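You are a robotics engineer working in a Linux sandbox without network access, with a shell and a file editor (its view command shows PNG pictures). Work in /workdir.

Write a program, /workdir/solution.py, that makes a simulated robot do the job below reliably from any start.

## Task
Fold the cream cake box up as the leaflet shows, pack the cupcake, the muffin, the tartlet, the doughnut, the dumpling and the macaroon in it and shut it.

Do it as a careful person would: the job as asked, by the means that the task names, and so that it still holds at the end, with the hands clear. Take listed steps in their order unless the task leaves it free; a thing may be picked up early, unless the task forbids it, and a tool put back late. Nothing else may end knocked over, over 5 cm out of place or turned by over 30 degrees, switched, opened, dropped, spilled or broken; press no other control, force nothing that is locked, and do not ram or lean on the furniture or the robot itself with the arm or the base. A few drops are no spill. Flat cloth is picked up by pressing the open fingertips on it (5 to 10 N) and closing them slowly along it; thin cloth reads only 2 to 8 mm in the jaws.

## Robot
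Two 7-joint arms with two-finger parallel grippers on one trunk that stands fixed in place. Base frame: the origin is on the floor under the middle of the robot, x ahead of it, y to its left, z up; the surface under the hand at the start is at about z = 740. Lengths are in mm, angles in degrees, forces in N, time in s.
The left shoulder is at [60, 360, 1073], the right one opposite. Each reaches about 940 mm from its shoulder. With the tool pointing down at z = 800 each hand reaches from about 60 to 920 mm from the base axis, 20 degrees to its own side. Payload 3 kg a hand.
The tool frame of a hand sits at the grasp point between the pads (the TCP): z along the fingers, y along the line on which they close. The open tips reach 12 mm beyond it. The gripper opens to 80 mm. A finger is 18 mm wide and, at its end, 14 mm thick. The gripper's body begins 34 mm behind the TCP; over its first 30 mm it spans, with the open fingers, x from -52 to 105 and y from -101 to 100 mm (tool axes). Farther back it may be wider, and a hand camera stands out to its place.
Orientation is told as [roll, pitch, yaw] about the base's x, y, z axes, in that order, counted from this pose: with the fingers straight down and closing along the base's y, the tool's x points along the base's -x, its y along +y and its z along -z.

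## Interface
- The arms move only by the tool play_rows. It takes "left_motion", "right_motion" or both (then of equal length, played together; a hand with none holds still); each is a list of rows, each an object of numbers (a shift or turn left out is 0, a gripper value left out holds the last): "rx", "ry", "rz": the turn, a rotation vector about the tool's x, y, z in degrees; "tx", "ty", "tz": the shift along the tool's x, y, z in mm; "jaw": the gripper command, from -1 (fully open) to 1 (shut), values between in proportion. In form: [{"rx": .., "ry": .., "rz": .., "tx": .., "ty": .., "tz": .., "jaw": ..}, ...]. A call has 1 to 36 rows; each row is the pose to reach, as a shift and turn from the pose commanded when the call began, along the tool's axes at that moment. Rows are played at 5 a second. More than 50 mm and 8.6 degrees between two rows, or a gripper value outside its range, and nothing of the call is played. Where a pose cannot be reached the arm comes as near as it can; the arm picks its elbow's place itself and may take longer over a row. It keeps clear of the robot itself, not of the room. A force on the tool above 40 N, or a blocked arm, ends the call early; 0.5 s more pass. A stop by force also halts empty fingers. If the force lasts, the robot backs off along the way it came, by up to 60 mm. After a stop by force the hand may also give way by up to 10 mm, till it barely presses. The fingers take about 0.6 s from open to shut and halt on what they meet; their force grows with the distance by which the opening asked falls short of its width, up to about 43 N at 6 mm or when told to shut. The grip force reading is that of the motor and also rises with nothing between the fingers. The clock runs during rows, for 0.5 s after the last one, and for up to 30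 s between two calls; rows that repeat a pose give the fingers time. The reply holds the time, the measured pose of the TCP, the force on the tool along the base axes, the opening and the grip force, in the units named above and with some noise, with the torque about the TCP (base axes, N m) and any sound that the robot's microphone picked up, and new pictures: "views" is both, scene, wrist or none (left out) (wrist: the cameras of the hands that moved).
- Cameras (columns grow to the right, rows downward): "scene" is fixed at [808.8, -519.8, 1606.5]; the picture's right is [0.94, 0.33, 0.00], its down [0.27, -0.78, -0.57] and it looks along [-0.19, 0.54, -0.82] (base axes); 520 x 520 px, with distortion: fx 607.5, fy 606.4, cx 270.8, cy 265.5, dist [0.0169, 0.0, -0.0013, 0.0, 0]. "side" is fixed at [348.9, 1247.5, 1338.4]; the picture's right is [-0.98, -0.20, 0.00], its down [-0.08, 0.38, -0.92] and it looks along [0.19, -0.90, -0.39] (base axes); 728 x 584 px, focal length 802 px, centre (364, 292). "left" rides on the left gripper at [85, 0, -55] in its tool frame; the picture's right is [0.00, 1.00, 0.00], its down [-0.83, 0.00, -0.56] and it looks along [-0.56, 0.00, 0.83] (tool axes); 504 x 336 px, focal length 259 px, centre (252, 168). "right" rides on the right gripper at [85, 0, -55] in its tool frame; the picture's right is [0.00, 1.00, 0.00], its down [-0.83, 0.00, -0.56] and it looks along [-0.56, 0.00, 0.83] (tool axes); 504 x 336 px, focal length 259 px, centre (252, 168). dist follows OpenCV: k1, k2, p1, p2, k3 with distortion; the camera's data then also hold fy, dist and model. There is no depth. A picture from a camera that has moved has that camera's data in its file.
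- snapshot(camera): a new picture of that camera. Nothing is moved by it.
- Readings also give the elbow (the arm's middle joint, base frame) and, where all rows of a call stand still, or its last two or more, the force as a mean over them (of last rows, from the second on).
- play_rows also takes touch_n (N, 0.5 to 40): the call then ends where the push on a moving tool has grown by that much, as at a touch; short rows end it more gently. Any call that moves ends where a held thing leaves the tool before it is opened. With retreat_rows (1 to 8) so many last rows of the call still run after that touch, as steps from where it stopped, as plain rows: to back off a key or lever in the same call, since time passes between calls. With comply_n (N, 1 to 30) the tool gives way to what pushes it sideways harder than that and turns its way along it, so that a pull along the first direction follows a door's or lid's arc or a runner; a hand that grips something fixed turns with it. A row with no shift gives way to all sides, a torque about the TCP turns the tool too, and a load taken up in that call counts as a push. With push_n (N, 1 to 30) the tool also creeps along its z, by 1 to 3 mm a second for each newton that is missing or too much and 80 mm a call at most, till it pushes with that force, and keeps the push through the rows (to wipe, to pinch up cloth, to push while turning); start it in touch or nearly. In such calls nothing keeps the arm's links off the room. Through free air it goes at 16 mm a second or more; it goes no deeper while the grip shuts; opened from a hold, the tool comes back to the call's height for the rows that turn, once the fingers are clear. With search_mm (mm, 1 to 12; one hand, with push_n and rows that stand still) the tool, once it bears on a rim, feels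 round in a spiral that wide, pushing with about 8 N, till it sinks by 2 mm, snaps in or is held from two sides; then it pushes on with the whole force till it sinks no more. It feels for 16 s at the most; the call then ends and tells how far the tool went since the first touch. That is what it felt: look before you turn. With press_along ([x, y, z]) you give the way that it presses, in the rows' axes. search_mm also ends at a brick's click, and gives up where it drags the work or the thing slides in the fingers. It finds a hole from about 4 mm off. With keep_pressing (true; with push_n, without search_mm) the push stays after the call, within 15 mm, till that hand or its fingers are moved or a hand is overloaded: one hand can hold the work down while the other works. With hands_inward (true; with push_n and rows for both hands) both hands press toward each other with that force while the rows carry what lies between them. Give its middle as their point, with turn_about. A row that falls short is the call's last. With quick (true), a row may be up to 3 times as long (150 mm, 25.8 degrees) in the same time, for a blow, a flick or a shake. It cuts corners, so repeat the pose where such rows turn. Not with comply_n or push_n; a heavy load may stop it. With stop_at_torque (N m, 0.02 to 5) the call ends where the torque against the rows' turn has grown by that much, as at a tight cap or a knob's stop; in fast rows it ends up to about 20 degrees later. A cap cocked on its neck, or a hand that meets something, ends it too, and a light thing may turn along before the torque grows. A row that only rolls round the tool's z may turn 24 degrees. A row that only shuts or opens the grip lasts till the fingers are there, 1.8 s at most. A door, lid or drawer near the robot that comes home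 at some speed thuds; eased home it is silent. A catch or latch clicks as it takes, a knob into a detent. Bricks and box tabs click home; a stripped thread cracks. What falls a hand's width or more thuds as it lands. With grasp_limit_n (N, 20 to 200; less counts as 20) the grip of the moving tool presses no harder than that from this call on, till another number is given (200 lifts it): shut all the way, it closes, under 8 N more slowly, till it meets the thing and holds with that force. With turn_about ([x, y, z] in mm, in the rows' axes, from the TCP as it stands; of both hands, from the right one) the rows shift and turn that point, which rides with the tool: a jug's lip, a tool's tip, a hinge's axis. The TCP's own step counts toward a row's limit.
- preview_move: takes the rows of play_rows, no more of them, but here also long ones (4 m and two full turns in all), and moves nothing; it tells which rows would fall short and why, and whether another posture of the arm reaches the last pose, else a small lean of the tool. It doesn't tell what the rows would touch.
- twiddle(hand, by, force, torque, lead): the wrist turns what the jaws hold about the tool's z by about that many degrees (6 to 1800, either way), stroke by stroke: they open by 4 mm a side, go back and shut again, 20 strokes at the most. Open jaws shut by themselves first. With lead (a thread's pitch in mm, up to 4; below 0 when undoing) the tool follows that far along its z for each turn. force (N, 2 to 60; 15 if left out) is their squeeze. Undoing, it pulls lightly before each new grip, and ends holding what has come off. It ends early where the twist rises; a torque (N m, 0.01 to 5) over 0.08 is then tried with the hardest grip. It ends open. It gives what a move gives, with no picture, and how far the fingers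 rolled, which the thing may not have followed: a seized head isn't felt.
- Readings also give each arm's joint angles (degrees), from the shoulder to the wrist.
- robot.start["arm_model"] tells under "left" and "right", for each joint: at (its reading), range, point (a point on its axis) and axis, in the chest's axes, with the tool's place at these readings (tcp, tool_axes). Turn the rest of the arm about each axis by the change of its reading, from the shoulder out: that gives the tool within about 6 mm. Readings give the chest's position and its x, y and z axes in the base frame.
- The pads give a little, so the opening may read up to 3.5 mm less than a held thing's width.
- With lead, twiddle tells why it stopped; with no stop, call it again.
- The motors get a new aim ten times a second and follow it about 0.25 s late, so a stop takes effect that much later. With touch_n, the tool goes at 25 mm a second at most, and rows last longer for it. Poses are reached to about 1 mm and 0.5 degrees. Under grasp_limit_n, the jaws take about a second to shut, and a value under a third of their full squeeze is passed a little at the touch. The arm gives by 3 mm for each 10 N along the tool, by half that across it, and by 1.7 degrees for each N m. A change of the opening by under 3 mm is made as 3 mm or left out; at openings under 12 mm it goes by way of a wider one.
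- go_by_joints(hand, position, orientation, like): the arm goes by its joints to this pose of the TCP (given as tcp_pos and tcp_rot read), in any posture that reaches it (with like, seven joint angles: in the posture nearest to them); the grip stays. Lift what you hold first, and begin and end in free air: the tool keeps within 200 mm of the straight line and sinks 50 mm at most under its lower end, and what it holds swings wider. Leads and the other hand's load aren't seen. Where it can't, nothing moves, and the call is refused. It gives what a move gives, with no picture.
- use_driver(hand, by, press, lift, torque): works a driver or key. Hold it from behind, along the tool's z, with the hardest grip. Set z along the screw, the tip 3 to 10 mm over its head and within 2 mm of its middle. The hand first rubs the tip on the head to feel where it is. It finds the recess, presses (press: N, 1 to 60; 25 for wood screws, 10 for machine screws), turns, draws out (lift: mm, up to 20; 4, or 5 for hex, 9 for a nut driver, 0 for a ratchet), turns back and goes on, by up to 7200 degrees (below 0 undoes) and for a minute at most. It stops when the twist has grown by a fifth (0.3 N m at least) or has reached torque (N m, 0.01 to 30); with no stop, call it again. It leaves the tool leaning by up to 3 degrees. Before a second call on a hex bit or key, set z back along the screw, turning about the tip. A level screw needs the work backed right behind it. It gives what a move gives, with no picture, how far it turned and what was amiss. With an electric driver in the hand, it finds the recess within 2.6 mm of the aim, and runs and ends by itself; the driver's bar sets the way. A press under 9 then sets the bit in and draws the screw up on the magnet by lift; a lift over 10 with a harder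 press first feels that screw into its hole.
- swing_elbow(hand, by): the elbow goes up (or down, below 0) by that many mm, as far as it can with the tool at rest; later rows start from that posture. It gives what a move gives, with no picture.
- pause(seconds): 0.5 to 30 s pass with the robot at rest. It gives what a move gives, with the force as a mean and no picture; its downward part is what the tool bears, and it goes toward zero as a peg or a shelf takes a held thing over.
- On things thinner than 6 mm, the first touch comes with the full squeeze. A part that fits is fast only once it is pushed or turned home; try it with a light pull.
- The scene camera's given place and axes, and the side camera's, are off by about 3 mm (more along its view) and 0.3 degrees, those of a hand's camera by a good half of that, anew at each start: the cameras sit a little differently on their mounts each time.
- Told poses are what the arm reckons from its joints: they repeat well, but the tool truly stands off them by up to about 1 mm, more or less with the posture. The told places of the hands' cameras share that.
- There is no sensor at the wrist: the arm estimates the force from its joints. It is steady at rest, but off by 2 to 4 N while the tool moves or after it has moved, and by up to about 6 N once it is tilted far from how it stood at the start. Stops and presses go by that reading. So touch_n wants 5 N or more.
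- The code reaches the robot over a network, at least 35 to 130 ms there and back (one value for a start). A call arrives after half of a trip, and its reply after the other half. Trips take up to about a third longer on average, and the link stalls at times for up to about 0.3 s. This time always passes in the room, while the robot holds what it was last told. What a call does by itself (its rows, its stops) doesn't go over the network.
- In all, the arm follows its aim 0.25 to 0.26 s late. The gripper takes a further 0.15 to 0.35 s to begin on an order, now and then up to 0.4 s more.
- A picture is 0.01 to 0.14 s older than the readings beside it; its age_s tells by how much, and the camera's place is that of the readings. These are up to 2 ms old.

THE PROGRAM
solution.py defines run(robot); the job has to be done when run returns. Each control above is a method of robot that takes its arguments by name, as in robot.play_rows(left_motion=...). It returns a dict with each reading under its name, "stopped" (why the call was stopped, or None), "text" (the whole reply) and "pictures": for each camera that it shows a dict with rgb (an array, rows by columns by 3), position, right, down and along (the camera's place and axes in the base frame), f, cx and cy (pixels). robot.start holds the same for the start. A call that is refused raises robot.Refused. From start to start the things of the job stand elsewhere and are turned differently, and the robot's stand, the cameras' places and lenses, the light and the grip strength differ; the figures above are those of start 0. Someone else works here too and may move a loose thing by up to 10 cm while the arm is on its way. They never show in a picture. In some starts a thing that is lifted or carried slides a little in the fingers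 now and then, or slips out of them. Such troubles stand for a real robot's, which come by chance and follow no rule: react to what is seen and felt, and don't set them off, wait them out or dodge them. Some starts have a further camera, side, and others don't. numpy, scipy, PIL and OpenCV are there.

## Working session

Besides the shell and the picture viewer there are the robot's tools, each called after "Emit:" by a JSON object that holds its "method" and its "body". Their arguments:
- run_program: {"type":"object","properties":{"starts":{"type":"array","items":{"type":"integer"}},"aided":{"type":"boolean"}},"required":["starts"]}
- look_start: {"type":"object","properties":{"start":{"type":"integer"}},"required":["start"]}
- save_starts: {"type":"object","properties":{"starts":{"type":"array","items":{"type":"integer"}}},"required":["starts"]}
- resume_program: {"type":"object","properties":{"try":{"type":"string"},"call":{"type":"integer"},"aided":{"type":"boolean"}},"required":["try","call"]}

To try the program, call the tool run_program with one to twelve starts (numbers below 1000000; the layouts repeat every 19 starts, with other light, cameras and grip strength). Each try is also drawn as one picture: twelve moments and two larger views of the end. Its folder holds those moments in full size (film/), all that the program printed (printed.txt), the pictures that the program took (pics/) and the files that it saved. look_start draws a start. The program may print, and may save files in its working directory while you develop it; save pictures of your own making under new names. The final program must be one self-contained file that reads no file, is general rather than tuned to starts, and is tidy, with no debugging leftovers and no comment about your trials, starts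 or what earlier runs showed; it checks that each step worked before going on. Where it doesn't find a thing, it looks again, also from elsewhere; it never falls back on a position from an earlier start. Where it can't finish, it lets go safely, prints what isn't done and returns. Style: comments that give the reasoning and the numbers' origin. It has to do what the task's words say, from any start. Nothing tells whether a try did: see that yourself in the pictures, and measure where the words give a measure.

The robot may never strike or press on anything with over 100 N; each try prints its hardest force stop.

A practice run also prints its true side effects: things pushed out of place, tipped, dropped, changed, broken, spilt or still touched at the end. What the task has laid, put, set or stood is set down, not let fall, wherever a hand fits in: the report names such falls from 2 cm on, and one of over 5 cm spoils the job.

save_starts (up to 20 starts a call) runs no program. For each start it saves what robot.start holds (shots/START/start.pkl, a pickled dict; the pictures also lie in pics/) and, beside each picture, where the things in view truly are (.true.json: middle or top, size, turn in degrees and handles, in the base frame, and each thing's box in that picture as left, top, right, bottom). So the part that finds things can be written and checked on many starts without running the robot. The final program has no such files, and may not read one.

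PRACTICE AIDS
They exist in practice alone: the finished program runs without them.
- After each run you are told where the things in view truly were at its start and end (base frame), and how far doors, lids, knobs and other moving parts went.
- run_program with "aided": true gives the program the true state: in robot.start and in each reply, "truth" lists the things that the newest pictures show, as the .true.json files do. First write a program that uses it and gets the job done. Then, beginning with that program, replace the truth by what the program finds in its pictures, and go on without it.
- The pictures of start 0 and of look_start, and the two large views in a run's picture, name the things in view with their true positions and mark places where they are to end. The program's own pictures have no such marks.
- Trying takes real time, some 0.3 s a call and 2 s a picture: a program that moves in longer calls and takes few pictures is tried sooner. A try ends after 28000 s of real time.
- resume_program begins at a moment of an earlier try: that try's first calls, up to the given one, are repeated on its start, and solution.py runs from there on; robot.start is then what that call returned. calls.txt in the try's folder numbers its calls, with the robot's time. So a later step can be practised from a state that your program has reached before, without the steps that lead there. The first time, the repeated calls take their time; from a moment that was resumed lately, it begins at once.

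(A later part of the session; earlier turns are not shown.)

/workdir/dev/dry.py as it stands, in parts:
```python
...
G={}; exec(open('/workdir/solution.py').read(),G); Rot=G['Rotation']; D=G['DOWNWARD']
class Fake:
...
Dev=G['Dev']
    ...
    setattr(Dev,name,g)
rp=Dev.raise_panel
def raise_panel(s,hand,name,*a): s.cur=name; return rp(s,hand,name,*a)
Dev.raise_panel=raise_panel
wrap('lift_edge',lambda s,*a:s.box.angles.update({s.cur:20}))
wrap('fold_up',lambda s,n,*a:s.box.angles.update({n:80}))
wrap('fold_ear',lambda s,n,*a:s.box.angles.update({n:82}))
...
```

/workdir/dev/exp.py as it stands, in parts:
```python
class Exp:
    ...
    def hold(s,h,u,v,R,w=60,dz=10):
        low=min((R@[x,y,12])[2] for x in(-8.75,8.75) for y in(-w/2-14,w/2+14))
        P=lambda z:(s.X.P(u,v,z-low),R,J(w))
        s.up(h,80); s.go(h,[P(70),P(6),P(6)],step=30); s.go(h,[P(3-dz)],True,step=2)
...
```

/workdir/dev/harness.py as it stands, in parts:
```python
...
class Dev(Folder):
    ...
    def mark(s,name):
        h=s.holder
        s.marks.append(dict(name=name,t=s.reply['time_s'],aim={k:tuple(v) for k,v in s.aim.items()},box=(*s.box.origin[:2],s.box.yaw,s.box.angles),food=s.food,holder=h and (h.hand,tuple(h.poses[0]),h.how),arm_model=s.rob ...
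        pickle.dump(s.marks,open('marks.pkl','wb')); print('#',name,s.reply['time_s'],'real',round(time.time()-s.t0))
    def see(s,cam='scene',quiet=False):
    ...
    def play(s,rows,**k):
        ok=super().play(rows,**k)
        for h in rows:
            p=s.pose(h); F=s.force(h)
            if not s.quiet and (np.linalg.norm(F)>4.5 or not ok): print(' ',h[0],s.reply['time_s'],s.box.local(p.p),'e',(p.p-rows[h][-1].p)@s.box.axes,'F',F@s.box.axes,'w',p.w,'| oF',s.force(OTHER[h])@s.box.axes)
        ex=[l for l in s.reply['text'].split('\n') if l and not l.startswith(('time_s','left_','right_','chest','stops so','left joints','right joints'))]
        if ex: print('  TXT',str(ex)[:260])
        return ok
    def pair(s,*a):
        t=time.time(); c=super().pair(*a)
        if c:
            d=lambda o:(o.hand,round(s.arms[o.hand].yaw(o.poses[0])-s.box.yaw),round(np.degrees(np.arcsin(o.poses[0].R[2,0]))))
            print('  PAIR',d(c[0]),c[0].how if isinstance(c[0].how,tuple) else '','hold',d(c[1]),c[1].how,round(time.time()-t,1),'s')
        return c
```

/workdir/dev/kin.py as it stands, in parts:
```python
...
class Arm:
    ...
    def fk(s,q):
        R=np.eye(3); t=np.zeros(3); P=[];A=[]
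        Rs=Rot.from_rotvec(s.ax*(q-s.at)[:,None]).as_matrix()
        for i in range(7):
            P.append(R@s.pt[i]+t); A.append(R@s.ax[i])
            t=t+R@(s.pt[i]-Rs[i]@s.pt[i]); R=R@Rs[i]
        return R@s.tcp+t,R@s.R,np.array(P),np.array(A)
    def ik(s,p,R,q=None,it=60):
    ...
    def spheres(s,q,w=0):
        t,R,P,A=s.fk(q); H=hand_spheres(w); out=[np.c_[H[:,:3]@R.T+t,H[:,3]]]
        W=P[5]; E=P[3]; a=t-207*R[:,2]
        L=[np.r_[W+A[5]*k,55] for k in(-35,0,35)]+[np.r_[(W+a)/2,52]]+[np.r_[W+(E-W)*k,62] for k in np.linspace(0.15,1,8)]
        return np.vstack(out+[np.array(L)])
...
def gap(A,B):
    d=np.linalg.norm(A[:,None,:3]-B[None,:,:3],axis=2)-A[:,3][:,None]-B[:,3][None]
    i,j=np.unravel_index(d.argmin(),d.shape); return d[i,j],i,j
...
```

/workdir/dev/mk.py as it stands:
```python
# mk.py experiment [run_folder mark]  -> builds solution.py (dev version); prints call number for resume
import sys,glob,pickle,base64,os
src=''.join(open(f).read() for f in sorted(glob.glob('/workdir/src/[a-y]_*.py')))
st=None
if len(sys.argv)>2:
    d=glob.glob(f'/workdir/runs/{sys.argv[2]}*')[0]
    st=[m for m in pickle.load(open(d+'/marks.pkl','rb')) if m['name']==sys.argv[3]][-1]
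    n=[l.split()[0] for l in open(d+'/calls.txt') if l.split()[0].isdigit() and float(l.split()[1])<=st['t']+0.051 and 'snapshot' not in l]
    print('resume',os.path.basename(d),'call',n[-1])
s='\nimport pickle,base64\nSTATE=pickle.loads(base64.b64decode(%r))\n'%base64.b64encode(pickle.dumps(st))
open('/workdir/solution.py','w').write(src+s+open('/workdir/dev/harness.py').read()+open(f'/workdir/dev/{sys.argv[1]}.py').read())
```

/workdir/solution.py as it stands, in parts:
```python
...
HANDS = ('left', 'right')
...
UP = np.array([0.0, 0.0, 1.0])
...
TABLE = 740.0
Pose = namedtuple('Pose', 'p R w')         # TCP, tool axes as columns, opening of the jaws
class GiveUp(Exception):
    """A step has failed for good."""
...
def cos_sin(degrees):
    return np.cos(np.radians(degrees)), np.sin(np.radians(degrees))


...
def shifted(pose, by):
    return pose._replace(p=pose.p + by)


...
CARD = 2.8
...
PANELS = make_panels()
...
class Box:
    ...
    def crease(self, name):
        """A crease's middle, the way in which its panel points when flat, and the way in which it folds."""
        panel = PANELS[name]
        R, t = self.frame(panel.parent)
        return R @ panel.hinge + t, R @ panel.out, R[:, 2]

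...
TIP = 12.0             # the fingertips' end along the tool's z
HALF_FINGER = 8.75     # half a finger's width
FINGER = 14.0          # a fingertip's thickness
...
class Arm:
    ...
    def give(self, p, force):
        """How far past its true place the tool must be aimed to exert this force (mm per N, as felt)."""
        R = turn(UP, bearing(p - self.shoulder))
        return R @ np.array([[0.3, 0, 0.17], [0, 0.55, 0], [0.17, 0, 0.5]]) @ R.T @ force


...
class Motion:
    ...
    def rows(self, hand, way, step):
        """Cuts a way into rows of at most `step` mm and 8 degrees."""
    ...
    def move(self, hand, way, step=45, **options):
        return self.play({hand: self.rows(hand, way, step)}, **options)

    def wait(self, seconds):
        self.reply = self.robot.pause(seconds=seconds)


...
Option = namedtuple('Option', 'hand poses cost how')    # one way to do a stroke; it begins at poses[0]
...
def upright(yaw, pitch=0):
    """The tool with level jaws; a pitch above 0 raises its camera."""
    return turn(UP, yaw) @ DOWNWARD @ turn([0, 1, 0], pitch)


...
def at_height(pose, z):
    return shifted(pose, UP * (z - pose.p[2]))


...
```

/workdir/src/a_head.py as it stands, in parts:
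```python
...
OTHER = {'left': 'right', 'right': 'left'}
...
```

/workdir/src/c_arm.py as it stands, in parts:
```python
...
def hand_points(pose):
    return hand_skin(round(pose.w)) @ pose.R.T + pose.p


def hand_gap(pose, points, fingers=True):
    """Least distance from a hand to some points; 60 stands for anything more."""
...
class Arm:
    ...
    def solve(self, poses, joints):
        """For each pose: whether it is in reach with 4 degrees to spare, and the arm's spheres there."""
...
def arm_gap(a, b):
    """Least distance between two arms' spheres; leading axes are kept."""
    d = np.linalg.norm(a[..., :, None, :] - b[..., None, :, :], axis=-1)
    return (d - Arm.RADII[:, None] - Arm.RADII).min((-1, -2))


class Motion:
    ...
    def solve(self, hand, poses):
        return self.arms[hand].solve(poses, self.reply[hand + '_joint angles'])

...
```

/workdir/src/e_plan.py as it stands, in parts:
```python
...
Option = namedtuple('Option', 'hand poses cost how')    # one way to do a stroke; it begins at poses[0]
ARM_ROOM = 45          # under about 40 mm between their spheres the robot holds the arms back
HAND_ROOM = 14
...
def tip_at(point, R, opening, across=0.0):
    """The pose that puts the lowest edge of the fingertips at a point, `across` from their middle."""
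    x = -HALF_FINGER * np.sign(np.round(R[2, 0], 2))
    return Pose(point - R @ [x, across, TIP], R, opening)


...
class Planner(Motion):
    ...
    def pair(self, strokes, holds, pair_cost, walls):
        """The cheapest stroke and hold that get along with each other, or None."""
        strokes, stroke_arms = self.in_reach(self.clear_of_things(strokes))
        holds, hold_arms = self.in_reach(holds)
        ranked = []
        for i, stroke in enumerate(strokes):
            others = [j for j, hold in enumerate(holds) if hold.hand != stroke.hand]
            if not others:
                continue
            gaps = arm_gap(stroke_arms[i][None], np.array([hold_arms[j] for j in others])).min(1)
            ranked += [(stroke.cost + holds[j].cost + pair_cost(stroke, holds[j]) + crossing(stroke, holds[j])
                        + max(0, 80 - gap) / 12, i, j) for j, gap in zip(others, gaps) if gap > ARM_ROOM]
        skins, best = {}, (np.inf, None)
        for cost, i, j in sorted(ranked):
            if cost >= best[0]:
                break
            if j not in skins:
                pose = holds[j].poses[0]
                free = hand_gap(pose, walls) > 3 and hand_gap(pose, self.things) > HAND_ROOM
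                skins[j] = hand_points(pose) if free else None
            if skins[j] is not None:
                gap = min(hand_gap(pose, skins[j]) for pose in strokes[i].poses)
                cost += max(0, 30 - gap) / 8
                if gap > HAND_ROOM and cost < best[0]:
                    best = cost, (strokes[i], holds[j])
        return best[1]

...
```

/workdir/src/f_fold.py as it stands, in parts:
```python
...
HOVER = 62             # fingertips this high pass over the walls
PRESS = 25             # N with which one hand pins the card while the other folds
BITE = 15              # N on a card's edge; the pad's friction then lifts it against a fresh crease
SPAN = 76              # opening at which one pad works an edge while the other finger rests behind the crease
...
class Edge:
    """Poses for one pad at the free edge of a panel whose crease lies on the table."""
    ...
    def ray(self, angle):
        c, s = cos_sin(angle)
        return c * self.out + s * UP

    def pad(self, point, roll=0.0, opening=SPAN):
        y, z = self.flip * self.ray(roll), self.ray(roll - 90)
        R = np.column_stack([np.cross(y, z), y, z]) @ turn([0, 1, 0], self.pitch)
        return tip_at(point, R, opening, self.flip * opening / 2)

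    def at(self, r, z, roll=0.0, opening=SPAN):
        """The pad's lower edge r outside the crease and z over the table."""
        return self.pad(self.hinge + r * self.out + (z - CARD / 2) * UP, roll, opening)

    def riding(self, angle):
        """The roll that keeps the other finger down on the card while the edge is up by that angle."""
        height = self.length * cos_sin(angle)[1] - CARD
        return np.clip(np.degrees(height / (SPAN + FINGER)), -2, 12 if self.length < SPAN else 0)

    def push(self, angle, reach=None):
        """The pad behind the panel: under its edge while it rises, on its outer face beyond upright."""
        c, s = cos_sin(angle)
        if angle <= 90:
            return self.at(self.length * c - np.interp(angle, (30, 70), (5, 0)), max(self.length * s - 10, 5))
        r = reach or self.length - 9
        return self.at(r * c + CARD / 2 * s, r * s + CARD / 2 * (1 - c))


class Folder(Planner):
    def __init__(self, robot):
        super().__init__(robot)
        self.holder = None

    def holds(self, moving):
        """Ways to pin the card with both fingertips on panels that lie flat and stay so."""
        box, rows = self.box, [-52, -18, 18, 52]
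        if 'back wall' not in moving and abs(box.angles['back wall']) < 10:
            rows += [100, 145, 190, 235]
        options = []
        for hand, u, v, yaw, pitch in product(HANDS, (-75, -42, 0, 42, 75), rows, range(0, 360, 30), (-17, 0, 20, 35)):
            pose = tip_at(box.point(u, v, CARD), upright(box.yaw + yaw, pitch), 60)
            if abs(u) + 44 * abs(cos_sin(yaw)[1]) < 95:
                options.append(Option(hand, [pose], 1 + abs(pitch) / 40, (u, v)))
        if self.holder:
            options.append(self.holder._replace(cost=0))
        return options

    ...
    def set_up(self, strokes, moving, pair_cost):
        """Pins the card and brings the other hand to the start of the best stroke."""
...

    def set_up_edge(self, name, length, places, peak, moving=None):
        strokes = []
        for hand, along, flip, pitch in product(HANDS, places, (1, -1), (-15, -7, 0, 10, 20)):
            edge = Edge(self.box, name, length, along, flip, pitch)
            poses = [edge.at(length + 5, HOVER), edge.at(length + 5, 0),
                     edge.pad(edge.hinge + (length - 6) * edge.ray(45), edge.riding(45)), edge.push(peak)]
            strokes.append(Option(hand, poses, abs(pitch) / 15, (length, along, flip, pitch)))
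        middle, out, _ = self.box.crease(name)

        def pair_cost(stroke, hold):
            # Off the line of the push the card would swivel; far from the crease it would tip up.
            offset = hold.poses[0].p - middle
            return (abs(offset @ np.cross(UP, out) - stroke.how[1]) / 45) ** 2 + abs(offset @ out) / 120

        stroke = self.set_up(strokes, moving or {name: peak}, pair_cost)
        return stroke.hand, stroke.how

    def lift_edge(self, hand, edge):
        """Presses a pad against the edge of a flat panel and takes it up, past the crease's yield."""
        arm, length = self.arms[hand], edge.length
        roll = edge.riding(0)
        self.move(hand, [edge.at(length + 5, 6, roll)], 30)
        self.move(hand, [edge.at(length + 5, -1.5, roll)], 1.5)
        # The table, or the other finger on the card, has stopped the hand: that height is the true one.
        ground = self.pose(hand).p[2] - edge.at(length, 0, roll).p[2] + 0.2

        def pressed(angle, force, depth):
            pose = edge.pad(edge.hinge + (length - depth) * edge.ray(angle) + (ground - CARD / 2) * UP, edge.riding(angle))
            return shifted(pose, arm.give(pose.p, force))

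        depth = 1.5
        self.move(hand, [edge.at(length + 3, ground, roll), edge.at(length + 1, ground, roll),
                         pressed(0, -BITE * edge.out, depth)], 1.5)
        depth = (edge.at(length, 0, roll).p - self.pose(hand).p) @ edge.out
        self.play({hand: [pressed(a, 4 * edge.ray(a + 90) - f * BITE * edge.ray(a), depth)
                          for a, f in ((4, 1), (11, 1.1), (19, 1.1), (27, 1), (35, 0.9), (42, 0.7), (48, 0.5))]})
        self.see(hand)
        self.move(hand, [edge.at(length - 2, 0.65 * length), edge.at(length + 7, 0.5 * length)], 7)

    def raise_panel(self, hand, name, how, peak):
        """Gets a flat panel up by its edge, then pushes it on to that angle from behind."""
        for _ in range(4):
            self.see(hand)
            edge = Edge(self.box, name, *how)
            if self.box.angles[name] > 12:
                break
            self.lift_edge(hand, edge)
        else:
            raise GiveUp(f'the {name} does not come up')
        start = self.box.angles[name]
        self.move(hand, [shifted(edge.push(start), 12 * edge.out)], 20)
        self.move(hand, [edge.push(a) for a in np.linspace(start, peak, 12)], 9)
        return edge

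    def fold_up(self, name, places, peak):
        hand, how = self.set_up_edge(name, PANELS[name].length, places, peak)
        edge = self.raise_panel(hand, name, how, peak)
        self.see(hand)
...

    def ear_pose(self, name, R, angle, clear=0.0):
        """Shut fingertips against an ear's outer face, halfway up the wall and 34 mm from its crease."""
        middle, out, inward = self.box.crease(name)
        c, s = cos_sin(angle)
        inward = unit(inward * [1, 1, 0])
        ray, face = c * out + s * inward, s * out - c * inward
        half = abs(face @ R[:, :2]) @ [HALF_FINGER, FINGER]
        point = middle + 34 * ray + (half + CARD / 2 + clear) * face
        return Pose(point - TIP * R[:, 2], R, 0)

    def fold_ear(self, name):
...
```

View /workdir/dev/a.png

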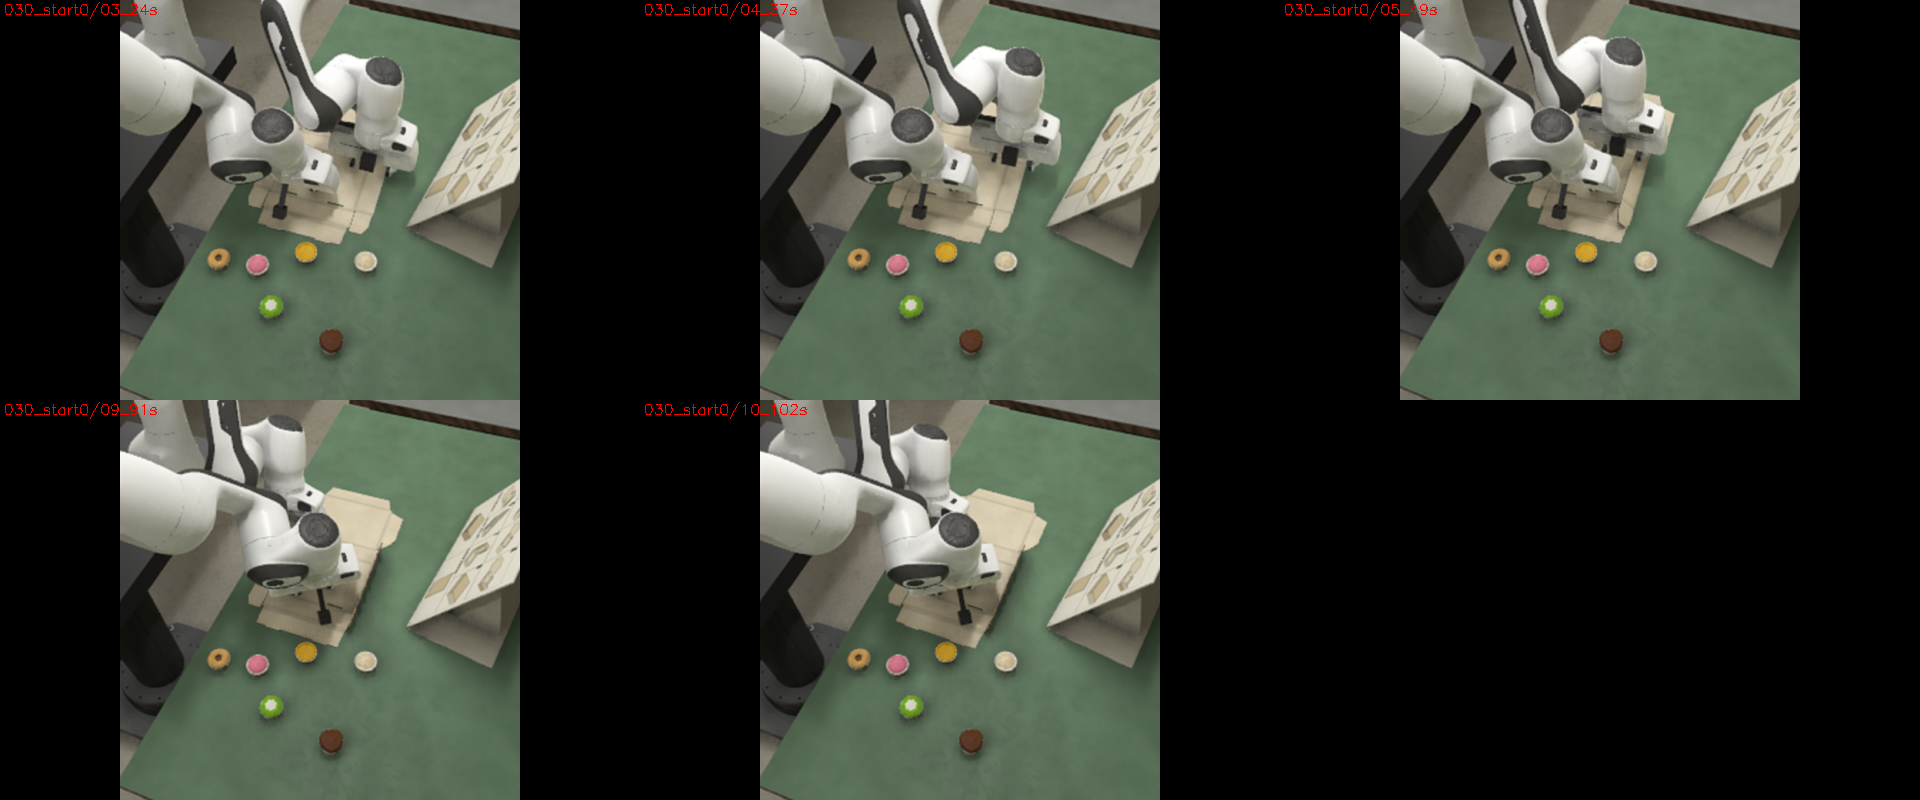

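```bash
cd /workdir
python3 - <<'EOF'
p='/workdir/src/f_fold.py'; s=open(p).read()
a=s.index("    def push(self, angle"); b=s.index("class Folder")
s=s[:a].rstrip()+"\n\n\n"+s[b:]
s=s.replace("BITE = 15 ","BITE = 20 ")
a=s.index("    def set_up_edge")
s=s[:a]+'''    def lift_edge(self, hand, edge):
        """Presses a pad against the edge of a flat panel and takes it up, past the crease's yield."""
        arm, length, roll = self.arms[hand], edge.length, edge.riding(0)
        self.play({hand: [edge.at(length + 5, z, roll) for z in (35, 12, 5, 3, 1.5, 0, -1.5)]})
        # The table, or the other finger on the card, has stopped the hand: that height is the true one.
        ground = self.pose(hand).p[2] - edge.at(length, 0, roll).p[2]

        def pressed(angle, force):
            depth = (edge.at(length, 0, roll).p - self.pose(hand).p) @ edge.out + force / 15
            point = edge.hinge + (length - depth) * edge.ray(angle) + (ground - CARD / 2) * UP
            pose = edge.pad(point, edge.riding(angle))
            return shifted(pose, arm.give(pose.p, -force * edge.ray(angle)))

        for r in (-3, -6, -9):
            self.move(hand, [edge.at(length + r, ground, roll)], 2)
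            if (self.pose(hand).p - self.aim[hand].p) @ edge.out > 1:
                break
        self.move(hand, [pressed(0, 0.8 * BITE)], 2)
        self.play({hand: [pressed(a, k * BITE) for a, k in
                          ((0, 1), (5, 1), (11, 1), (17, 1), (23, 1), (30, 0.9), (37, 0.7), (44, 0.5), (50, 0.35))]})
        self.see(hand)
        self.move(hand, [edge.at(length - 2, 0.65 * length), edge.at(length + 7, 0.55 * length)], 8)

    def break_crease(self, name, length, places):
        """Gets a flat panel up so far that it stays off the table."""
        strokes = []
        for hand, along, flip, pitch in product(HANDS, places, (1, -1), (-16, -8, 0, 10, 20)):
            edge = Edge(self.box, name, length, along, flip, pitch)
            poses = [edge.at(length + 5, HOVER), edge.at(length + 5, 0),
                     edge.pad(edge.hinge + (length - 3) * edge.ray(50), edge.riding(50))]
            strokes.append(Option(hand, poses, abs(pitch) / 15, (along, flip, pitch)))
        middle, out, _ = self.box.crease(name)
        across = np.cross(UP, out)

        def pair_cost(stroke, hold):
            # The card swivels unless the line of the push passes between the holding fingertips.
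            pose = hold.poses[0]
            miss = abs((pose.p - middle) @ across - stroke.how[0]) - pose.w / 2 * abs(pose.R[:, 1] @ across)
            return (max(0, miss + 25) / 20) ** 2 + abs((pose.p - middle) @ out) / 150

        stroke = self.set_up(strokes, {name: 50}, pair_cost)
        self.see(stroke.hand)
        for _ in range(5):
            self.lift_edge(stroke.hand, Edge(self.box, name, length, *stroke.how))
            self.see(stroke.hand)
            if self.box.angles[name] > 12:
                return
        raise GiveUp(f'the {name} does not come up')

    def behind(self, name, length, along, R, angle, clear=0.0):
        """Shut fingertips behind a rising panel: below its edge at first, on its outer face beyond upright."""
        middle, out, _ = self.box.crease(name)
        c, s = cos_sin(angle)
        corners = np.array(list(product((-HALF_FINGER, HALF_FINGER), (-FINGER, FINGER), (TIP,)))) @ R.T
        if angle <= 90:
            r, z = length * c + CARD / 2 * s - np.interp(angle, (30, 70), (3, 0)), max(length * s - 11, 2)
            lead = (corners - 10 * R[:, 2]) @ out
            offset = (r + clear - lead.min()) * out + (z - corners[:, 2].min()) * UP
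        else:
            face = s * out - c * UP
            lead = corners[np.argsort(corners @ face)[:2]]
            offset = (length - 10) * (c * out + s * UP) + (CARD / 2 + clear) * face - lead[0]
            offset -= (offset @ np.cross(UP, out)) * np.cross(UP, out)
        return Pose(middle + along * np.cross(UP, out) + offset, R, 0)

    def push_over(self, name, places, peak):
        """Bends a panel that stands off the table to that angle and holds it there while the crease sets."""
        length, start = PANELS[name].length, self.box.angles[name]
        strokes = []
        for hand, along, yaw, pitch in product(HANDS, places, range(0, 360, 90), (-12, 0, 15)):
            how = name, length, along, upright(self.box.yaw + yaw, pitch)
            first = self.behind(*how, start, 9)
            poses = [at_height(first, TABLE + HOVER + TIP), first, self.behind(*how, peak)]
            strokes.append(Option(hand, poses, abs(pitch) / 8, how))
        across = np.cross(UP, self.box.crease(name)[1])
        hand, _, _, how = self.set_up(strokes, {name: peak},
                                      lambda a, b: ((a.poses[1].p - b.poses[0].p) @ across / 80) ** 2)
        self.see(hand)
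        self.play({hand: self.rows(hand, [self.behind(*how, start, 9)], 20)
                   + [self.behind(*how, start, 4)] + [self.behind(*how, a) for a in np.linspace(start, peak, 13)]})
        way = [self.behind(*how, a) for a in np.linspace(peak, 95, 4)[1:]] + [self.behind(*how, 70, 6)]
        self.see(hand)
        self.wait(5)
        self.move(hand, way + [at_height(way[-1], TABLE + HOVER + TIP)], 20)
        self.see(hand)

'''+s[s.index("    def ear_pose"):]
open(p,'w').write(s)
p='/workdir/dev/harness.py'; s=open(p).read()
s=s.replace("'w',p.w,","'T',np.round(np.array(s.reply[h+'_torque'])@s.box.axes*10,0),'w',p.w,")
open(p,'w').write(s)
p='/workdir/dev/dry.py'; s=open(p).read()
s=s.replace("""rp=Dev.raise_panel
def raise_panel(s,hand,name,*a): s.cur=name; return rp(s,hand,name,*a)
Dev.raise_panel=raise_panel""","""rp=Dev.break_crease
def bc(s,name,*a): s.cur=name; return rp(s,name,*a)
Dev.break_crease=bc""").replace("'fold_up'","'push_over'")
open(p,'w').write(s)
EOF
cat > dev/x1.py <<'EOF'
def run(robot):
    d=Dev(robot); d.see()
    P=(-50,-25,0,25,50)
    for s in('left','right'):
        d.break_crease(s+' side',42,P); d.mark(s+' break')
    for s in('right','left'):
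        d.push_over(s+' side',P,136); d.mark(s+' side')
    for e in('left front','right front','right back','left back'):
        d.fold_ear(e+' ear'); d.mark(e)
EOF
python3 dev/mk.py x1 && time python3 dev/dry.py 0
```

```text
===== 0
  PAIR ('right', 90, -16) (25, 1, -16) hold ('left', 0, 35) (75, 18) 2.6 s
# left break 21.4 real 3
  PAIR ('right', 90, -16) (50, -1, -16) hold ('left', 0, -17) (-75, 100) 2.4 s
# right break 48.0 real 6
  PAIR ('right', 0, 0) ('right side', 42, -50, array([[-1., -0.,  0.],
       [-0.,  1.,  0.],
       [ 0.,  0., -1.]])) hold ('left', 0, -17) (-75, 52) 2.2 s
GIVEUP there is no free way for the right hand
real	0m9.108s
user	0m8.549s
sys	0m0.654s
```

```bash
cd /workdir && cat > /tmp/dbg.py <<'EOF'
import sys; sys.argv=['x']
exec(open('/workdir/dev/dry.py').read())
globals().update({k:v for k,v in G.items() if k not in('wrap','print')})
for n in (4,0):
  d=Dev(Fake(n)); d.see()
  for hy,hp,u,v in((0,-20,-78,-28),(0,-17,-75,-18),(0,-17,-75,-52),(180,35,-75,-18),(30,-17,-60,-18),(60,-17,-42,-18)):
    H=tip_at(d.box.point(u,v,CARD),upright(d.box.yaw+hy,hp),60); ok,A=d.solve('right',[H]); print('hold',hy,hp,u,v,ok)
    for al,pi in((28,-5),(0,-16),(25,-16)):
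        e=Edge(d.box,'right side',42,al,1,pi); P=[e.at(47,HOVER),e.at(47,0),e.pad(e.hinge+39*e.ray(50),e.riding(50))]
        ok,B=d.solve('left',P); print('  ',al,pi,ok,arm_gap(A,B),[round(hand_gap(p,hand_points(H))) for p in P])
EOF
python3 /tmp/dbg.py
```

```text
hold 0 -20 -78 -28 [ True]
   28 -5 [ True  True  True] [74.7 53.2  9.2] [56, 47, 16]
   0 -16 [ True  True  True] [70.6 50.3  7.7] [55, 45, 11]
   25 -16 [ True  True  True] [83.1 64.1 19.1] [59, 50, 25]
hold 0 -17 -75 -18 [ True]
   28 -5 [ True  True  True] [57.6 35.  -7.6] [49, 39, 5]
   0 -16 [ True  True  True] [52.8 32.  -9. ] [48, 39, 5]
   25 -16 [ True  True  True] [64.7 46.1  1.9] [50, 40, 12]
hold 0 -17 -75 -52 [ True]
   28 -5 [ True  True  True] [75.3 58.9 14.6] [59, 52, 21]
   0 -16 [ True  True  True] [73.6 57.9  7.6] [52, 44, 20]
   25 -16 [ True  True  True] [87.7 73.4 22.5] [60, 59, 20]
hold 180 35 -75 -18 [ True]
   28 -5 [ True  True  True] [80.9 73.2 31.9] [19, 21, 5]
   0 -16 [ True  True  True] [82.9 74.  21.6] [18, 19, -1]
   25 -16 [ True  True  True] [96.3 88.  37.8] [22, 35, 23]
hold 30 -17 -60 -18 [ True]
   28 -5 [ True  True  True] [54.2 35.9 -4.8] [37, 27, -1]
   0 -16 [ True  True  True] [ 56.7  38.5 -13.6] [29, 19, -6]
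   25 -16 [ True  True  True] [68.9 50.4  2.4] [40, 32, 6]
hold 60 -17 -42 -18 [ True]
   28 -5 [ True  True  True] [37.1 19.9 -1.1] [14, 8, -10]
   0 -16 [ True  True  True] [ 37.7  20.7 -17.1] [14, 6, -18]
   25 -16 [ True  True  True] [54.3 36.2  2.4] [19, 11, -1]
hold 0 -20 -78 -28 [ True]
   28 -5 [ True  True  True] [82.4 61.5 14.4] [56, 47, 16]
   0 -16 [ True  True  True] [76.4 58.3  8.1] [55, 45, 11]
   25 -16 [ True  True  True] [88.5 72.3 19.8] [59, 50, 25]
hold 0 -17 -75 -18 [ True]
   28 -5 [ True  True  True] [64.1 44.5 -2.1] [49, 39, 5]
   0 -16 [ True  True  True] [57.9 40.1 -8.9] [48, 39, 5]
   25 -16 [ True  True  True] [70.1 54.5  2.6] [50, 40, 12]
hold 0 -17 -75 -52 [ True]
   28 -5 [ True  True  True] [77.3 61.2 21.7] [59, 52, 21]
   0 -16 [ True  True  True] [78.4 61.7  9.9] [52, 44, 20]
   25 -16 [ True  True  True] [89.7 74.  24.9] [60, 59, 20]
hold 180 35 -75 -18 [ True]
   28 -5 [ True  True  True] [77.8 70.9 34.1] [19, 21, 5]
   0 -16 [ True  True  True] [78.  70.3 19.8] [18, 19, -1]
   25 -16 [ True  True  True] [91.4 83.8 35.6] [22, 35, 23]
hold 30 -17 -60 -18 [ True]
   28 -5 [ True  True  True] [56.6 38.1  2.8] [37, 27, -1]
   0 -16 [ True  True  True] [ 57.2  38.7 -10.7] [29, 19, -6]
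   25 -16 [ True  True  True] [69.7 50.9  5.4] [40, 32, 6]
hold 60 -17 -42 -18 [ True]
   28 -5 [ True  True  True] [41.  23.3  6.9] [14, 8, -10]
   0 -16 [ True  True  True] [ 39.6  21.9 -11.4] [14, 6, -18]
   25 -16 [ True  True  True] [56.3 37.7  7.6] [19, 11, -1]
```

```bash
cd /workdir && cat > /tmp/fit.py <<'EOF'
import pickle,re,numpy as np
exec(open('/workdir/dev/kin.py').read()); exec(open('/workdir/dev/lib0.py').read())
D=pickle.load(open('/workdir/runs/029_start4/prev.pkl','rb')); st=pickle.load(open('/workdir/shots/4/start.pkl','rb'))
A={h:Arm(st,h) for h in('left','right')}
print(D[0][2][:500])
def parts(h,q):
    t,R,P,X=A[h].fk(q); L=lambda a,b:np.linspace(a,b,12)
    return dict(F=L(P[3],P[5]),W=L(P[5]-35*X[5],P[5]+35*X[5]),S=L(t-130*R[:,2],t-240*R[:,2]))
for last,P,txt in D:
    m=[int(x) for x in re.findall(r'row (\d+)[^:()]*: the arm would meet',txt)]
    ql=np.radians(last['left_joint angles']); q=np.radians(last['right_joint angles']); a=parts('left',ql)
    k=m[0] if m else None
    for i,p in enumerate(P):
        q,e=A['right'].ik(p[0],p[1],q)
        if k and i==k-1: break
    b=parts('right',q)
    print(k,round(e,3),{x+y:round(np.linalg.norm(a[x][:,None]-b[y],axis=2).min()) for x in a for y in b},round(gap(A['left'].spheres(ql)[40:],A['right'].spheres(q)[40:])[0]), '' if k else txt[:80])
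EOF
python3 /tmp/fit.py
```

```text
right hand would fall short: row 20, 21, 22, 23, 24, 25, 26, 27, 28, 29, 30, 31, 32, 33, 34, 35, 36 (row 20: the arm would meet the other arm; short by 9.0 mm and 0.0 degrees; no clear posture reaches the last pose from here; it does with the tool turned by [15.0, -1.0, 0.0] degrees about the base axes)
20 0.0 {'FF': 219, 'FW': 210, 'FS': 130, 'WF': 220, 'WW': 220, 'WS': 130, 'SF': 298, 'SW': 297, 'SS': 188} 29 
None 0.0 {'FF': 205, 'FW': 176, 'FS': 190, 'WF': 180, 'WW': 150, 'WS': 168, 'SF': 240, 'SW': 223, 'SS': 163} 40 every row is in reach
21 0.0 {'FF': 191, 'FW': 188, 'FS': 103, 'WF': 182, 'WW': 174, 'WS': 103, 'SF': 264, 'SW': 252, 'SS': 170} -2 
3 0.181 {'FF': 472, 'FW': 458, 'FS': 373, 'WF': 474, 'WW': 463, 'WS': 372, 'SF': 531, 'SW': 524, 'SS': 419} 271 
33 0.0 {'FF': 210, 'FW': 188, 'FS': 157, 'WF': 187, 'WW': 168, 'WS': 129, 'SF': 240, 'SW': 230, 'SS': 141} 28 
None 0.0 {'FF': 290, 'FW': 274, 'FS': 207, 'WF': 277, 'WW': 263, 'WS': 192, 'SF': 294, 'SW': 286, 'SS': 184} 91 every row is in reach
None 0.0 {'FF': 199, 'FW': 168, 'FS': 181, 'WF': 178, 'WW': 148, 'WS': 156, 'SF': 226, 'SW': 208, 'SS': 145} 38 every row is in reach
None 0.0 {'FF': 247, 'FW': 234, 'FS': 171, 'WF': 225, 'WW': 215, 'WS': 146, 'SF': 247, 'SW': 243, 'SS': 137} 45 every row is in reach
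36 0.0 {'FF': 211, 'FW': 192, 'FS': 150, 'WF': 192, 'WW': 176, 'WS': 126, 'SF': 236, 'SW': 229, 'SS': 129} 26 
26 0.0 {'FF': 206, 'FW': 198, 'FS': 119, 'WF': 192, 'WW': 189, 'WS': 104, 'SF': 266, 'SW': 266, 'SS': 154} 4 
27 0.0 {'FF': 201, 'FW': 195, 'FS': 118, 'WF': 189, 'WW': 187, 'WS': 103, 'SF': 249, 'SW': 248, 'SS': 142} 2 
None 0.0 {'FF': 222, 'FW': 220, 'FS': 136, 'WF': 206, 'WW': 206, 'WS': 118, 'SF': 236, 'SW': 234, 'SS': 128} 17 every row is in reach
35 0.0 {'FF': 199, 'FW': 175, 'FS': 155, 'WF': 180, 'WW': 159, 'WS': 128, 'SF': 226, 'SW': 214, 'SS': 132} 27 
34 0.0 {'FF': 213, 'FW': 195, 'FS': 150, 'WF': 194, 'WW': 180, 'WS': 125, 'SF': 234, 'SW': 229, 'SS': 132} 25 
None 0.0 {'FF': 191, 'FW': 169, 'FS': 224, 'WF': 169, 'WW': 144, 'WS': 206, 'SF': 214, 'SW': 197, 'SS': 180} 34 every row is in reach
None 0.0 {'FF': 211, 'FW': 180, 'FS': 188, 'WF': 180, 'WW': 148, 'WS': 165, 'SF': 195, 'SW': 173, 'SS': 151} 38 every row is in reach
33 0.0 {'FF': 181, 'FW': 152, 'FS': 156, 'WF': 148, 'WW': 120, 'WS': 127, 'SF': 194, 'SW': 178, 'SS': 107} 10 
None 0.0 {'FF': 147, 'FW': 115, 'FS': 128, 'WF': 125, 'WW': 100, 'WS': 99, 'SF': 200, 'SW': 186, 'SS': 105} -10 right hand would fall short: row 3, 4, 5, 6, 7, 8, 9, 10, 11, 12, 13, 14, 15, 16
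33 0.0 {'FF': 192, 'FW': 164, 'FS': 190, 'WF': 158, 'WW': 130, 'WS': 168, 'SF': 195, 'SW': 170, 'SS': 133} 20 
24 0.0 {'FF': 194, 'FW': 163, 'FS': 177, 'WF': 161, 'WW': 129, 'WS': 152, 'SF': 194, 'SW': 174, 'SS': 131} 19 
28 0.0 {'FF': 193, 'FW': 169, 'FS': 149, 'WF': 161, 'WW': 136, 'WS': 122, 'SF': 188, 'SW': 175, 'SS': 104} 12 
26 0.0 {'FF': 201, 'FW': 181, 'FS': 135, 'WF': 212, 'WW': 211, 'WS': 126, 'SF': 284, 'SW': 284, 'SS': 175} 25 
22 0.0 {'FF': 171, 'FW': 165, 'FS': 81, 'WF': 176, 'WW': 153, 'WS': 129, 'SF': 257, 'SW': 234, 'SS': 191} -27 
None 0.0 {'FF': 146, 'FW': 115, 'FS': 191, 'WF': 119, 'WW': 86, 'WS': 165, 'SF': 164, 'SW': 141, 'SS': 130} -24 every row is in reach
30 0.0 {'FF': 253, 'FW': 253, 'FS': 165, 'WF': 221, 'WW': 221, 'WS': 133, 'SF': 250, 'SW': 245, 'SS': 145} 32 
None 0.0 {'FF': 179, 'FW': 145, 'FS': 168, 'WF': 180, 'WW': 153, 'WS': 147, 'SF': 230, 'SW': 213, 'SS': 147} 29 every row is in reach
33 0.0 {'FF': 210, 'FW': 185, 'FS': 163, 'WF': 180, 'WW': 158, 'WS': 132, 'SF': 225, 'SW': 214, 'SS': 129} 31 
36 0.0 {'FF': 175, 'FW': 144, 'FS': 159, 'WF': 150, 'WW': 121, 'WS': 131, 'SF': 192, 'SW': 177, 'SS': 109} 11 
31 0.0 {'FF': 234, 'FW': 222, 'FS': 153, 'WF': 210, 'WW': 206, 'WS': 125, 'SF': 258, 'SW': 257, 'SS': 149} 24 
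22 0.0 {'FF': 252, 'FW': 250, 'FS': 164, 'WF': 219, 'WW': 219, 'WS': 132, 'SF': 283, 'SW': 276, 'SS': 182} 31 
27 0.0 {'FF': 232, 'FW': 216, 'FS': 162, 'WF': 202, 'WW': 189, 'WS': 129, 'SF': 247, 'SW': 238, 'SS': 147} 28 
None 0.0 {'FF': 169, 'FW': 136, 'FS': 198, 'WF': 139, 'WW': 105, 'WS': 174, 'SF': 172, 'SW': 149, 'SS': 126} -5 every row is in reach
None 0.0 {'FF': 180, 'FW': 149, 'FS': 161, 'WF': 162, 'WW': 134, 'WS': 135, 'SF': 218, 'SW': 201, 'SS': 138} 24 every row is in reach
36 0.0 {'FF': 188, 'FW': 162, 'FS': 150, 'WF': 169, 'WW': 146, 'WS': 123, 'SF': 218, 'SW': 204, 'SS': 127} 22 
None 0.0 {'FF': 173, 'FW': 143, 'FS': 171, 'WF': 172, 'WW': 143, 'WS': 162, 'SF': 237, 'SW': 221, 'SS': 173} 29 every row is in reach
None 0.0 {'FF': 259, 'FW': 234, 'FS': 202, 'WF': 236, 'WW': 212, 'WS': 181, 'SF': 265, 'SW': 252, 'SS': 166} 74 every row is in reach
None 0.0 {'FF': 191, 'FW': 162, 'FS': 160, 'WF': 168, 'WW': 142, 'WS': 133, 'SF': 227, 'SW': 213, 'SS': 136} 32 every row is in reach
None 0.0 {'FF': 162, 'FW': 133, 'FS': 142, 'WF': 155, 'WW': 130, 'WS': 120, 'SF': 216, 'SW': 199, 'SS': 136} 20 every row is in reach
36 0.017 {'FF': 80, 'FW': 55, 'FS': 121, 'WF': 49, 'WW': 45, 'WS': 107, 'SF': 139, 'SW': 137, 'SS': 137} -63 
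33 0.0 {'FF': 186, 'FW': 156, 'FS': 165, 'WF': 159, 'WW': 131, 'WS': 135, 'SF': 210, 'SW': 192, 'SS': 130} 21 
31 0.0 {'FF': 175, 'FW': 150, 'FS': 121, 'WF': 171, 'WW': 155, 'WS': 104, 'SF': 242, 'SW': 231, 'SS': 140} 4 
None 0.0 {'FF': 186, 'FW': 165, 'FS': 206, 'WF': 170, 'WW': 145, 'WS': 191, 'SF': 233, 'SW': 218, 'SS': 187} 35 right hand would fall short: row 36 (row 36: joint 1 at its end (1 is at the sho
None 0.0 {'FF': 189, 'FW': 164, 'FS': 150, 'WF': 180, 'WW': 159, 'WS': 127, 'SF': 217, 'SW': 202, 'SS': 133} 27 every row is in reach
None 0.0 {'FF': 155, 'FW': 131, 'FS': 192, 'WF': 142, 'WW': 113, 'WS': 175, 'SF': 205, 'SW': 190, 'SS': 170} 3 every row is in reach
24 0.0 {'FF': 197, 'FW': 194, 'FS': 109, 'WF': 191, 'WW': 190, 'WS': 103, 'SF': 268, 'SW': 263, 'SS': 161} 2 
None 0.0 {'FF': 195, 'FW': 163, 'FS': 185, 'WF': 180, 'WW': 150, 'WS': 163, 'SF': 225, 'SW': 206, 'SS': 153} 40 every row is in reach
None 0.0 {'FF': 207, 'FW': 175, 'FS': 191, 'WF': 190, 'WW': 160, 'WS': 168, 'SF': 223, 'SW': 203, 'SS': 150} 50 every row is in reach
34 0.0 {'FF': 202, 'FW': 179, 'FS': 148, 'WF': 182, 'WW': 163, 'WS': 123, 'SF': 251, 'SW': 241, 'SS': 148} 23 
```

```bash
cd /workdir && python3 - <<'EOF'
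p='/workdir/src/f_fold.py'; s=open(p).read()
a=s.index("        for hand, u, v, yaw, pitch in product(HANDS, (-75"); b=s.index("        if self.holder:\n            options")
s=s[:a]+'''        for hand, u, v, yaw, pitch in product(HANDS, (-80, -62, 0, 62, 80), rows, range(0, 360, 30), (-17, 0, 20, 35)):
            pose = tip_at(box.point(u, v, CARD), upright(box.yaw + yaw, pitch), 0)
            options.append(Option(hand, [pose], 1 + abs(pitch) / 40, (u, v)))
'''+s[b:]
a=s.index("            # The card swivels unless"); b=s.index("        stroke = self.set_up(strokes, {name: 50}")
s=s[:a]+'''            # The push has to aim at the holding hand, or the card swivels; a slanting push wastes friction.
            line = hold.poses[0].p - middle - length * out - stroke.how[0] * across
            return (line @ across / (line @ out) / 0.2) ** 2

'''+s[b:]
s=s.replace("""
        def pressed(angle, force):""","""        line = self.pose(OTHER[hand]).p - edge.hinge - length * edge.out
        slant = 0.7 * (line / -(line @ edge.out) + edge.out) * [1, 1, 0]

        def pressed(angle, force):""")
s=s.replace("arm.give(pose.p, -force * edge.ray(angle))","arm.give(pose.p, force * (slant - edge.ray(angle)))")
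s=s.replace("-2, 12 if","-2, 11 if")
open(p,'w').write(s)
p='/workdir/src/e_plan.py'; s=open(p).read()
s=s.replace("ARM_ROOM = 45          # under about 40","ARM_ROOM = 38          # under about 35").replace("max(0, 80 - gap) / 12","max(0, 70 - gap) / 12")
open(p,'w').write(s)
p='/workdir/dev/harness.py'; s=open(p).read()
s=s.replace("c[0].how if isinstance(c[0].how,tuple) else ''","[x for x in c[0].how if np.isscalar(x)]")
open(p,'w').write(s)
EOF
python3 dev/mk.py x1 && time python3 dev/dry.py 0 3
```

```text
===== 0
  PAIR ('right', 90, -16) [0, 1, -16] hold ('left', 0, 35) (80, 52) 3.8 s
# left break 21.4 real 4
  PAIR ('right', 90, 0) [-25, -1, 0] hold ('left', -60, -17) (-80, 52) 3.7 s
# right break 48.2 real 8
  PAIR ('right', 0, 0) ['right side', 42, -50] hold ('left', -60, -17) (-80, 52) 3.5 s
# right side 62.6 real 12
  PAIR ('right', 0, 0) ['left side', 42, -50] hold ('left', 30, 35) (62, 145) 5.5 s
# left side 89.8 real 18
  PAIR ('right', 0, 0) [] hold ('left', 30, 35) (62, 145) 3.7 s
# left front 101.0 real 21
  PAIR ('right', 0, 0) [] hold ('left', 30, 35) (62, 145) 3.4 s
# right front 112.4 real 25
  PAIR ('left', -90, 0) [] hold ('right', 60, -17) (0, -52) 1.9 s
# right back 136.2 real 27
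  PAIR ('left', -90, -12) [] hold ('right', 60, -17) (0, -52) 3.7 s
# left back 147.8 real 31
===== 3
  PAIR ('left', -90, -16) [-25, -1, -16] hold ('right', 90, -17) (62, -52) 2.2 s
# left break 21.8 real 2
  PAIR ('left', -90, -16) [0, 1, -16] hold ('right', 270, 35) (-80, -52) 1.3 s
# right break 49.8 real 4
  PAIR ('left', 0, -12) ['right side', 42, 50] hold ('right', 270, 35) (-80, -52) 1.1 s
# right side 64.4 real 5
  PAIR ('left', 0, 0) ['left side', 42, -50] hold ('right', 210, 20) (80, -52) 2.9 s
# left side 88.6 real 9
  PAIR ('right', 225, 0) [] hold ('left', 0, 0) (-62, 145) 2.5 s
# left front 105.6 real 11
  PAIR ('right', 225, 15) [] hold ('left', 0, 0) (-62, 145) 1.3 s
# right front 117.4 real 13
GIVEUP the hands find no room at the right back ear
real	0m45.725s
user	0m41.716s
sys	0m4.171s
```

Emit:
{"method": "run_program", "body": {"starts": [0], "aided": true}}

```text
start 0: the program crashed; ended at 14 s after 4 calls; force stops 0; side effects: order box is still touched; picture: runs/031_start0/film.png
truly, at the start (base frame, mm): cream cake box middle [572.0, 117.0, 741.0], turned 1.0 degrees; cupcake middle [590.0, -228.0, 754.0], turned -3.0 degrees; cream cake box inside top [572.0, 119.0, 743.0], turned 1.0 degrees; muffin middle [720.0, -254.0, 755.0], turned -153.0 degrees; tartlet middle [611.0, -96.0, 752.0], turned 5.0 degrees; doughnut middle [448.0, -168.0, 754.0], turned 89.0 degrees; dumpling middle [528.0, -154.0, 755.0], turned -11.0 degrees; macaroon middle [733.0, -76.0, 755.0], turned 81.0 degrees; cream cake box left side middle [452.0, 115.0, 741.0], turned to 0.0 degrees (shut 90.0, open 0.0); cream cake box back wall middle [570.0, 215.0, 741.0], turned to -0.0 degrees (shut 90.0, open 0.0); cream cake box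 left back ear middle [450.0, 212.0, 741.0], turned to 0.0 degrees (shut 90.0, open 0.0); cream cake box front wall middle [574.0, 19.0, 741.0], turned to -0.0 degrees (shut 90.0, open 0.0); cream cake box left front ear middle [454.0, 14.0, 741.0], turned to -0.0 degrees (shut 90.0, open 0.0); cream cake box lid middle [569.0, 308.0, 741.0], turned to 0.0 degrees (shut 90.0, open 0.0); cream cake box left lid wing middle [458.0, 309.0, 741.0], turned to 0.0 degrees (shut 90.0, open 0.0); cream cake box wall top middle [575.0, -6.0, 741.0], turned to -0.0 degrees (shut 90.0, open 0.0)
truly, at the end (base frame, mm): cream cake box middle [572.0, 117.0, 741.0], turned 1.0 degrees; cupcake middle [590.0, -228.0, 754.0], turned -3.0 degrees; cream cake box inside top [572.0, 119.0, 743.0], turned 1.0 degrees; muffin middle [720.0, -254.0, 755.0], turned -153.0 degrees; tartlet middle [611.0, -96.0, 752.0], turned 5.0 degrees; doughnut middle [448.0, -168.0, 754.0], turned 89.0 degrees; dumpling middle [528.0, -154.0, 755.0], turned -11.0 degrees; macaroon middle [733.0, -76.0, 755.0], turned 81.0 degrees; cream cake box right back ear middle [691.0, 217.0, 741.0], turned to 0.0 degrees (shut 90.0, open 0.0); cream cake box right side middle [693.0, 119.0, 741.0], turned to 0.0 degrees (shut 90.0, open 0.0); cream cake box back wall middle [571.0, 215.0, 741.0], turned to 0.0 degrees (shut 90.0, open 0.0); cream cake box right lid wing middle [680.0, 313.0, 742.0], turned to 0.0 degrees (shut 90.0, open 0.0); cream cake box right front ear middle [695.0, 19.0, 742.0], turned to -0.0 degrees (shut 90.0, open 0.0); cream cake box lid middle [569.0, 308.0, 742.0], turned to -0.0 degrees (shut 90.0, open 0.0); cream cake box front wall middle [574.0, 19.0, 742.0], turned to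 -0.0 degrees (shut 90.0, open 0.0); cream cake box wall top middle [575.0, -6.0, 742.0], turned to -0.0 degrees (shut 90.0, open 0.0)
truly, parts that move: cream cake box left side turns from 90 (shut) to 0 (open) degrees: 0 at the start, 0 to 0 on the way, 0 at the end; cream cake box back wall turns from 90 (shut) to 0 (open) degrees: -0 at the start, -0 to -0 on the way, 0 at the end; cream cake box left back ear turns from 90 (shut) to 0 (open) degrees: 0 at the start, 0 to 0 on the way, 0 at the end; cream cake box front wall turns from 90 (shut) to 0 (open) degrees: -0 at the start, -0 to -0 on the way, -0 at the end; cream cake box left front ear turns from 90 (shut) to 0 (open) degrees: -0 at the start, -0 to -0 on the way, -0 at the end; cream cake box lid turns from 90 (shut) to 0 (open) degrees: 0 at the start, 0 to 0 on the way, -0 at the end; cream cake box left lid wing turns from 90 (shut) to 0 (open) degrees: 0 at the start, 0 to 0 on the way, 0 at the end; cream cake box wall top turns from 90 (shut) to 0 (open) degrees: -0 at the start, -0 to -0 on the way, -0 at the end
   SEE scene {} [[572.0, 117.0, 741.0], 1.0, 0] 10
  PAIR ('right', 90, -16) [0, 1, -16] hold ('left', 0, 35) (80, 52) 3.8 s
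  l 9.6 [79.4 51.6 17.7] e [ 3.7 -1.7 12.6] F [-2.5  1.6 27.1] T [ 0. -2.  1.] w 0.0 | oF [-0.7  0.1  1. ]
  r 14.0 [-108.3    4.2  291.3] e [ -0.3  -0.9 215.4] F [-0.1 -0.6  2.7] T [ 1. -0.  0.] w 76.2 | oF [-2.6  1.6 27. ]
  TXT ['right hand out of reach, approached as far as the arm can: row 15 (row 15: the arm would meet the other arm; short by 40.0 mm and 0.0 degrees)']
Traceback (most recent call last):
  File "solution.py", line 721, in run
    d.break_crease(s+' side',42,P); d.mark(s+' break')
    ~~~~~~~~~~~~~~^^^^^^^^^^^^^^^^
  File "solution.py", line 591, in break_crease
    stroke = self.set_up(strokes, {name: 50}, pair_cost)
  File "solution.py", line 547, in set_up
    self.travel(stroke.hand, stroke.poses[0], make_room=False)
    ~~~~~~~~~~~^^^^^^^^^^^^^^^^^^^^^^^^^^^^^^^^^^^^^^^^^^^^^^^
  File "solution.py", line 450, in travel
    raise GiveUp(f'the {hand} hand was stopped on its way')
<run_path>.GiveUp: the right hand was stopped on its way
```

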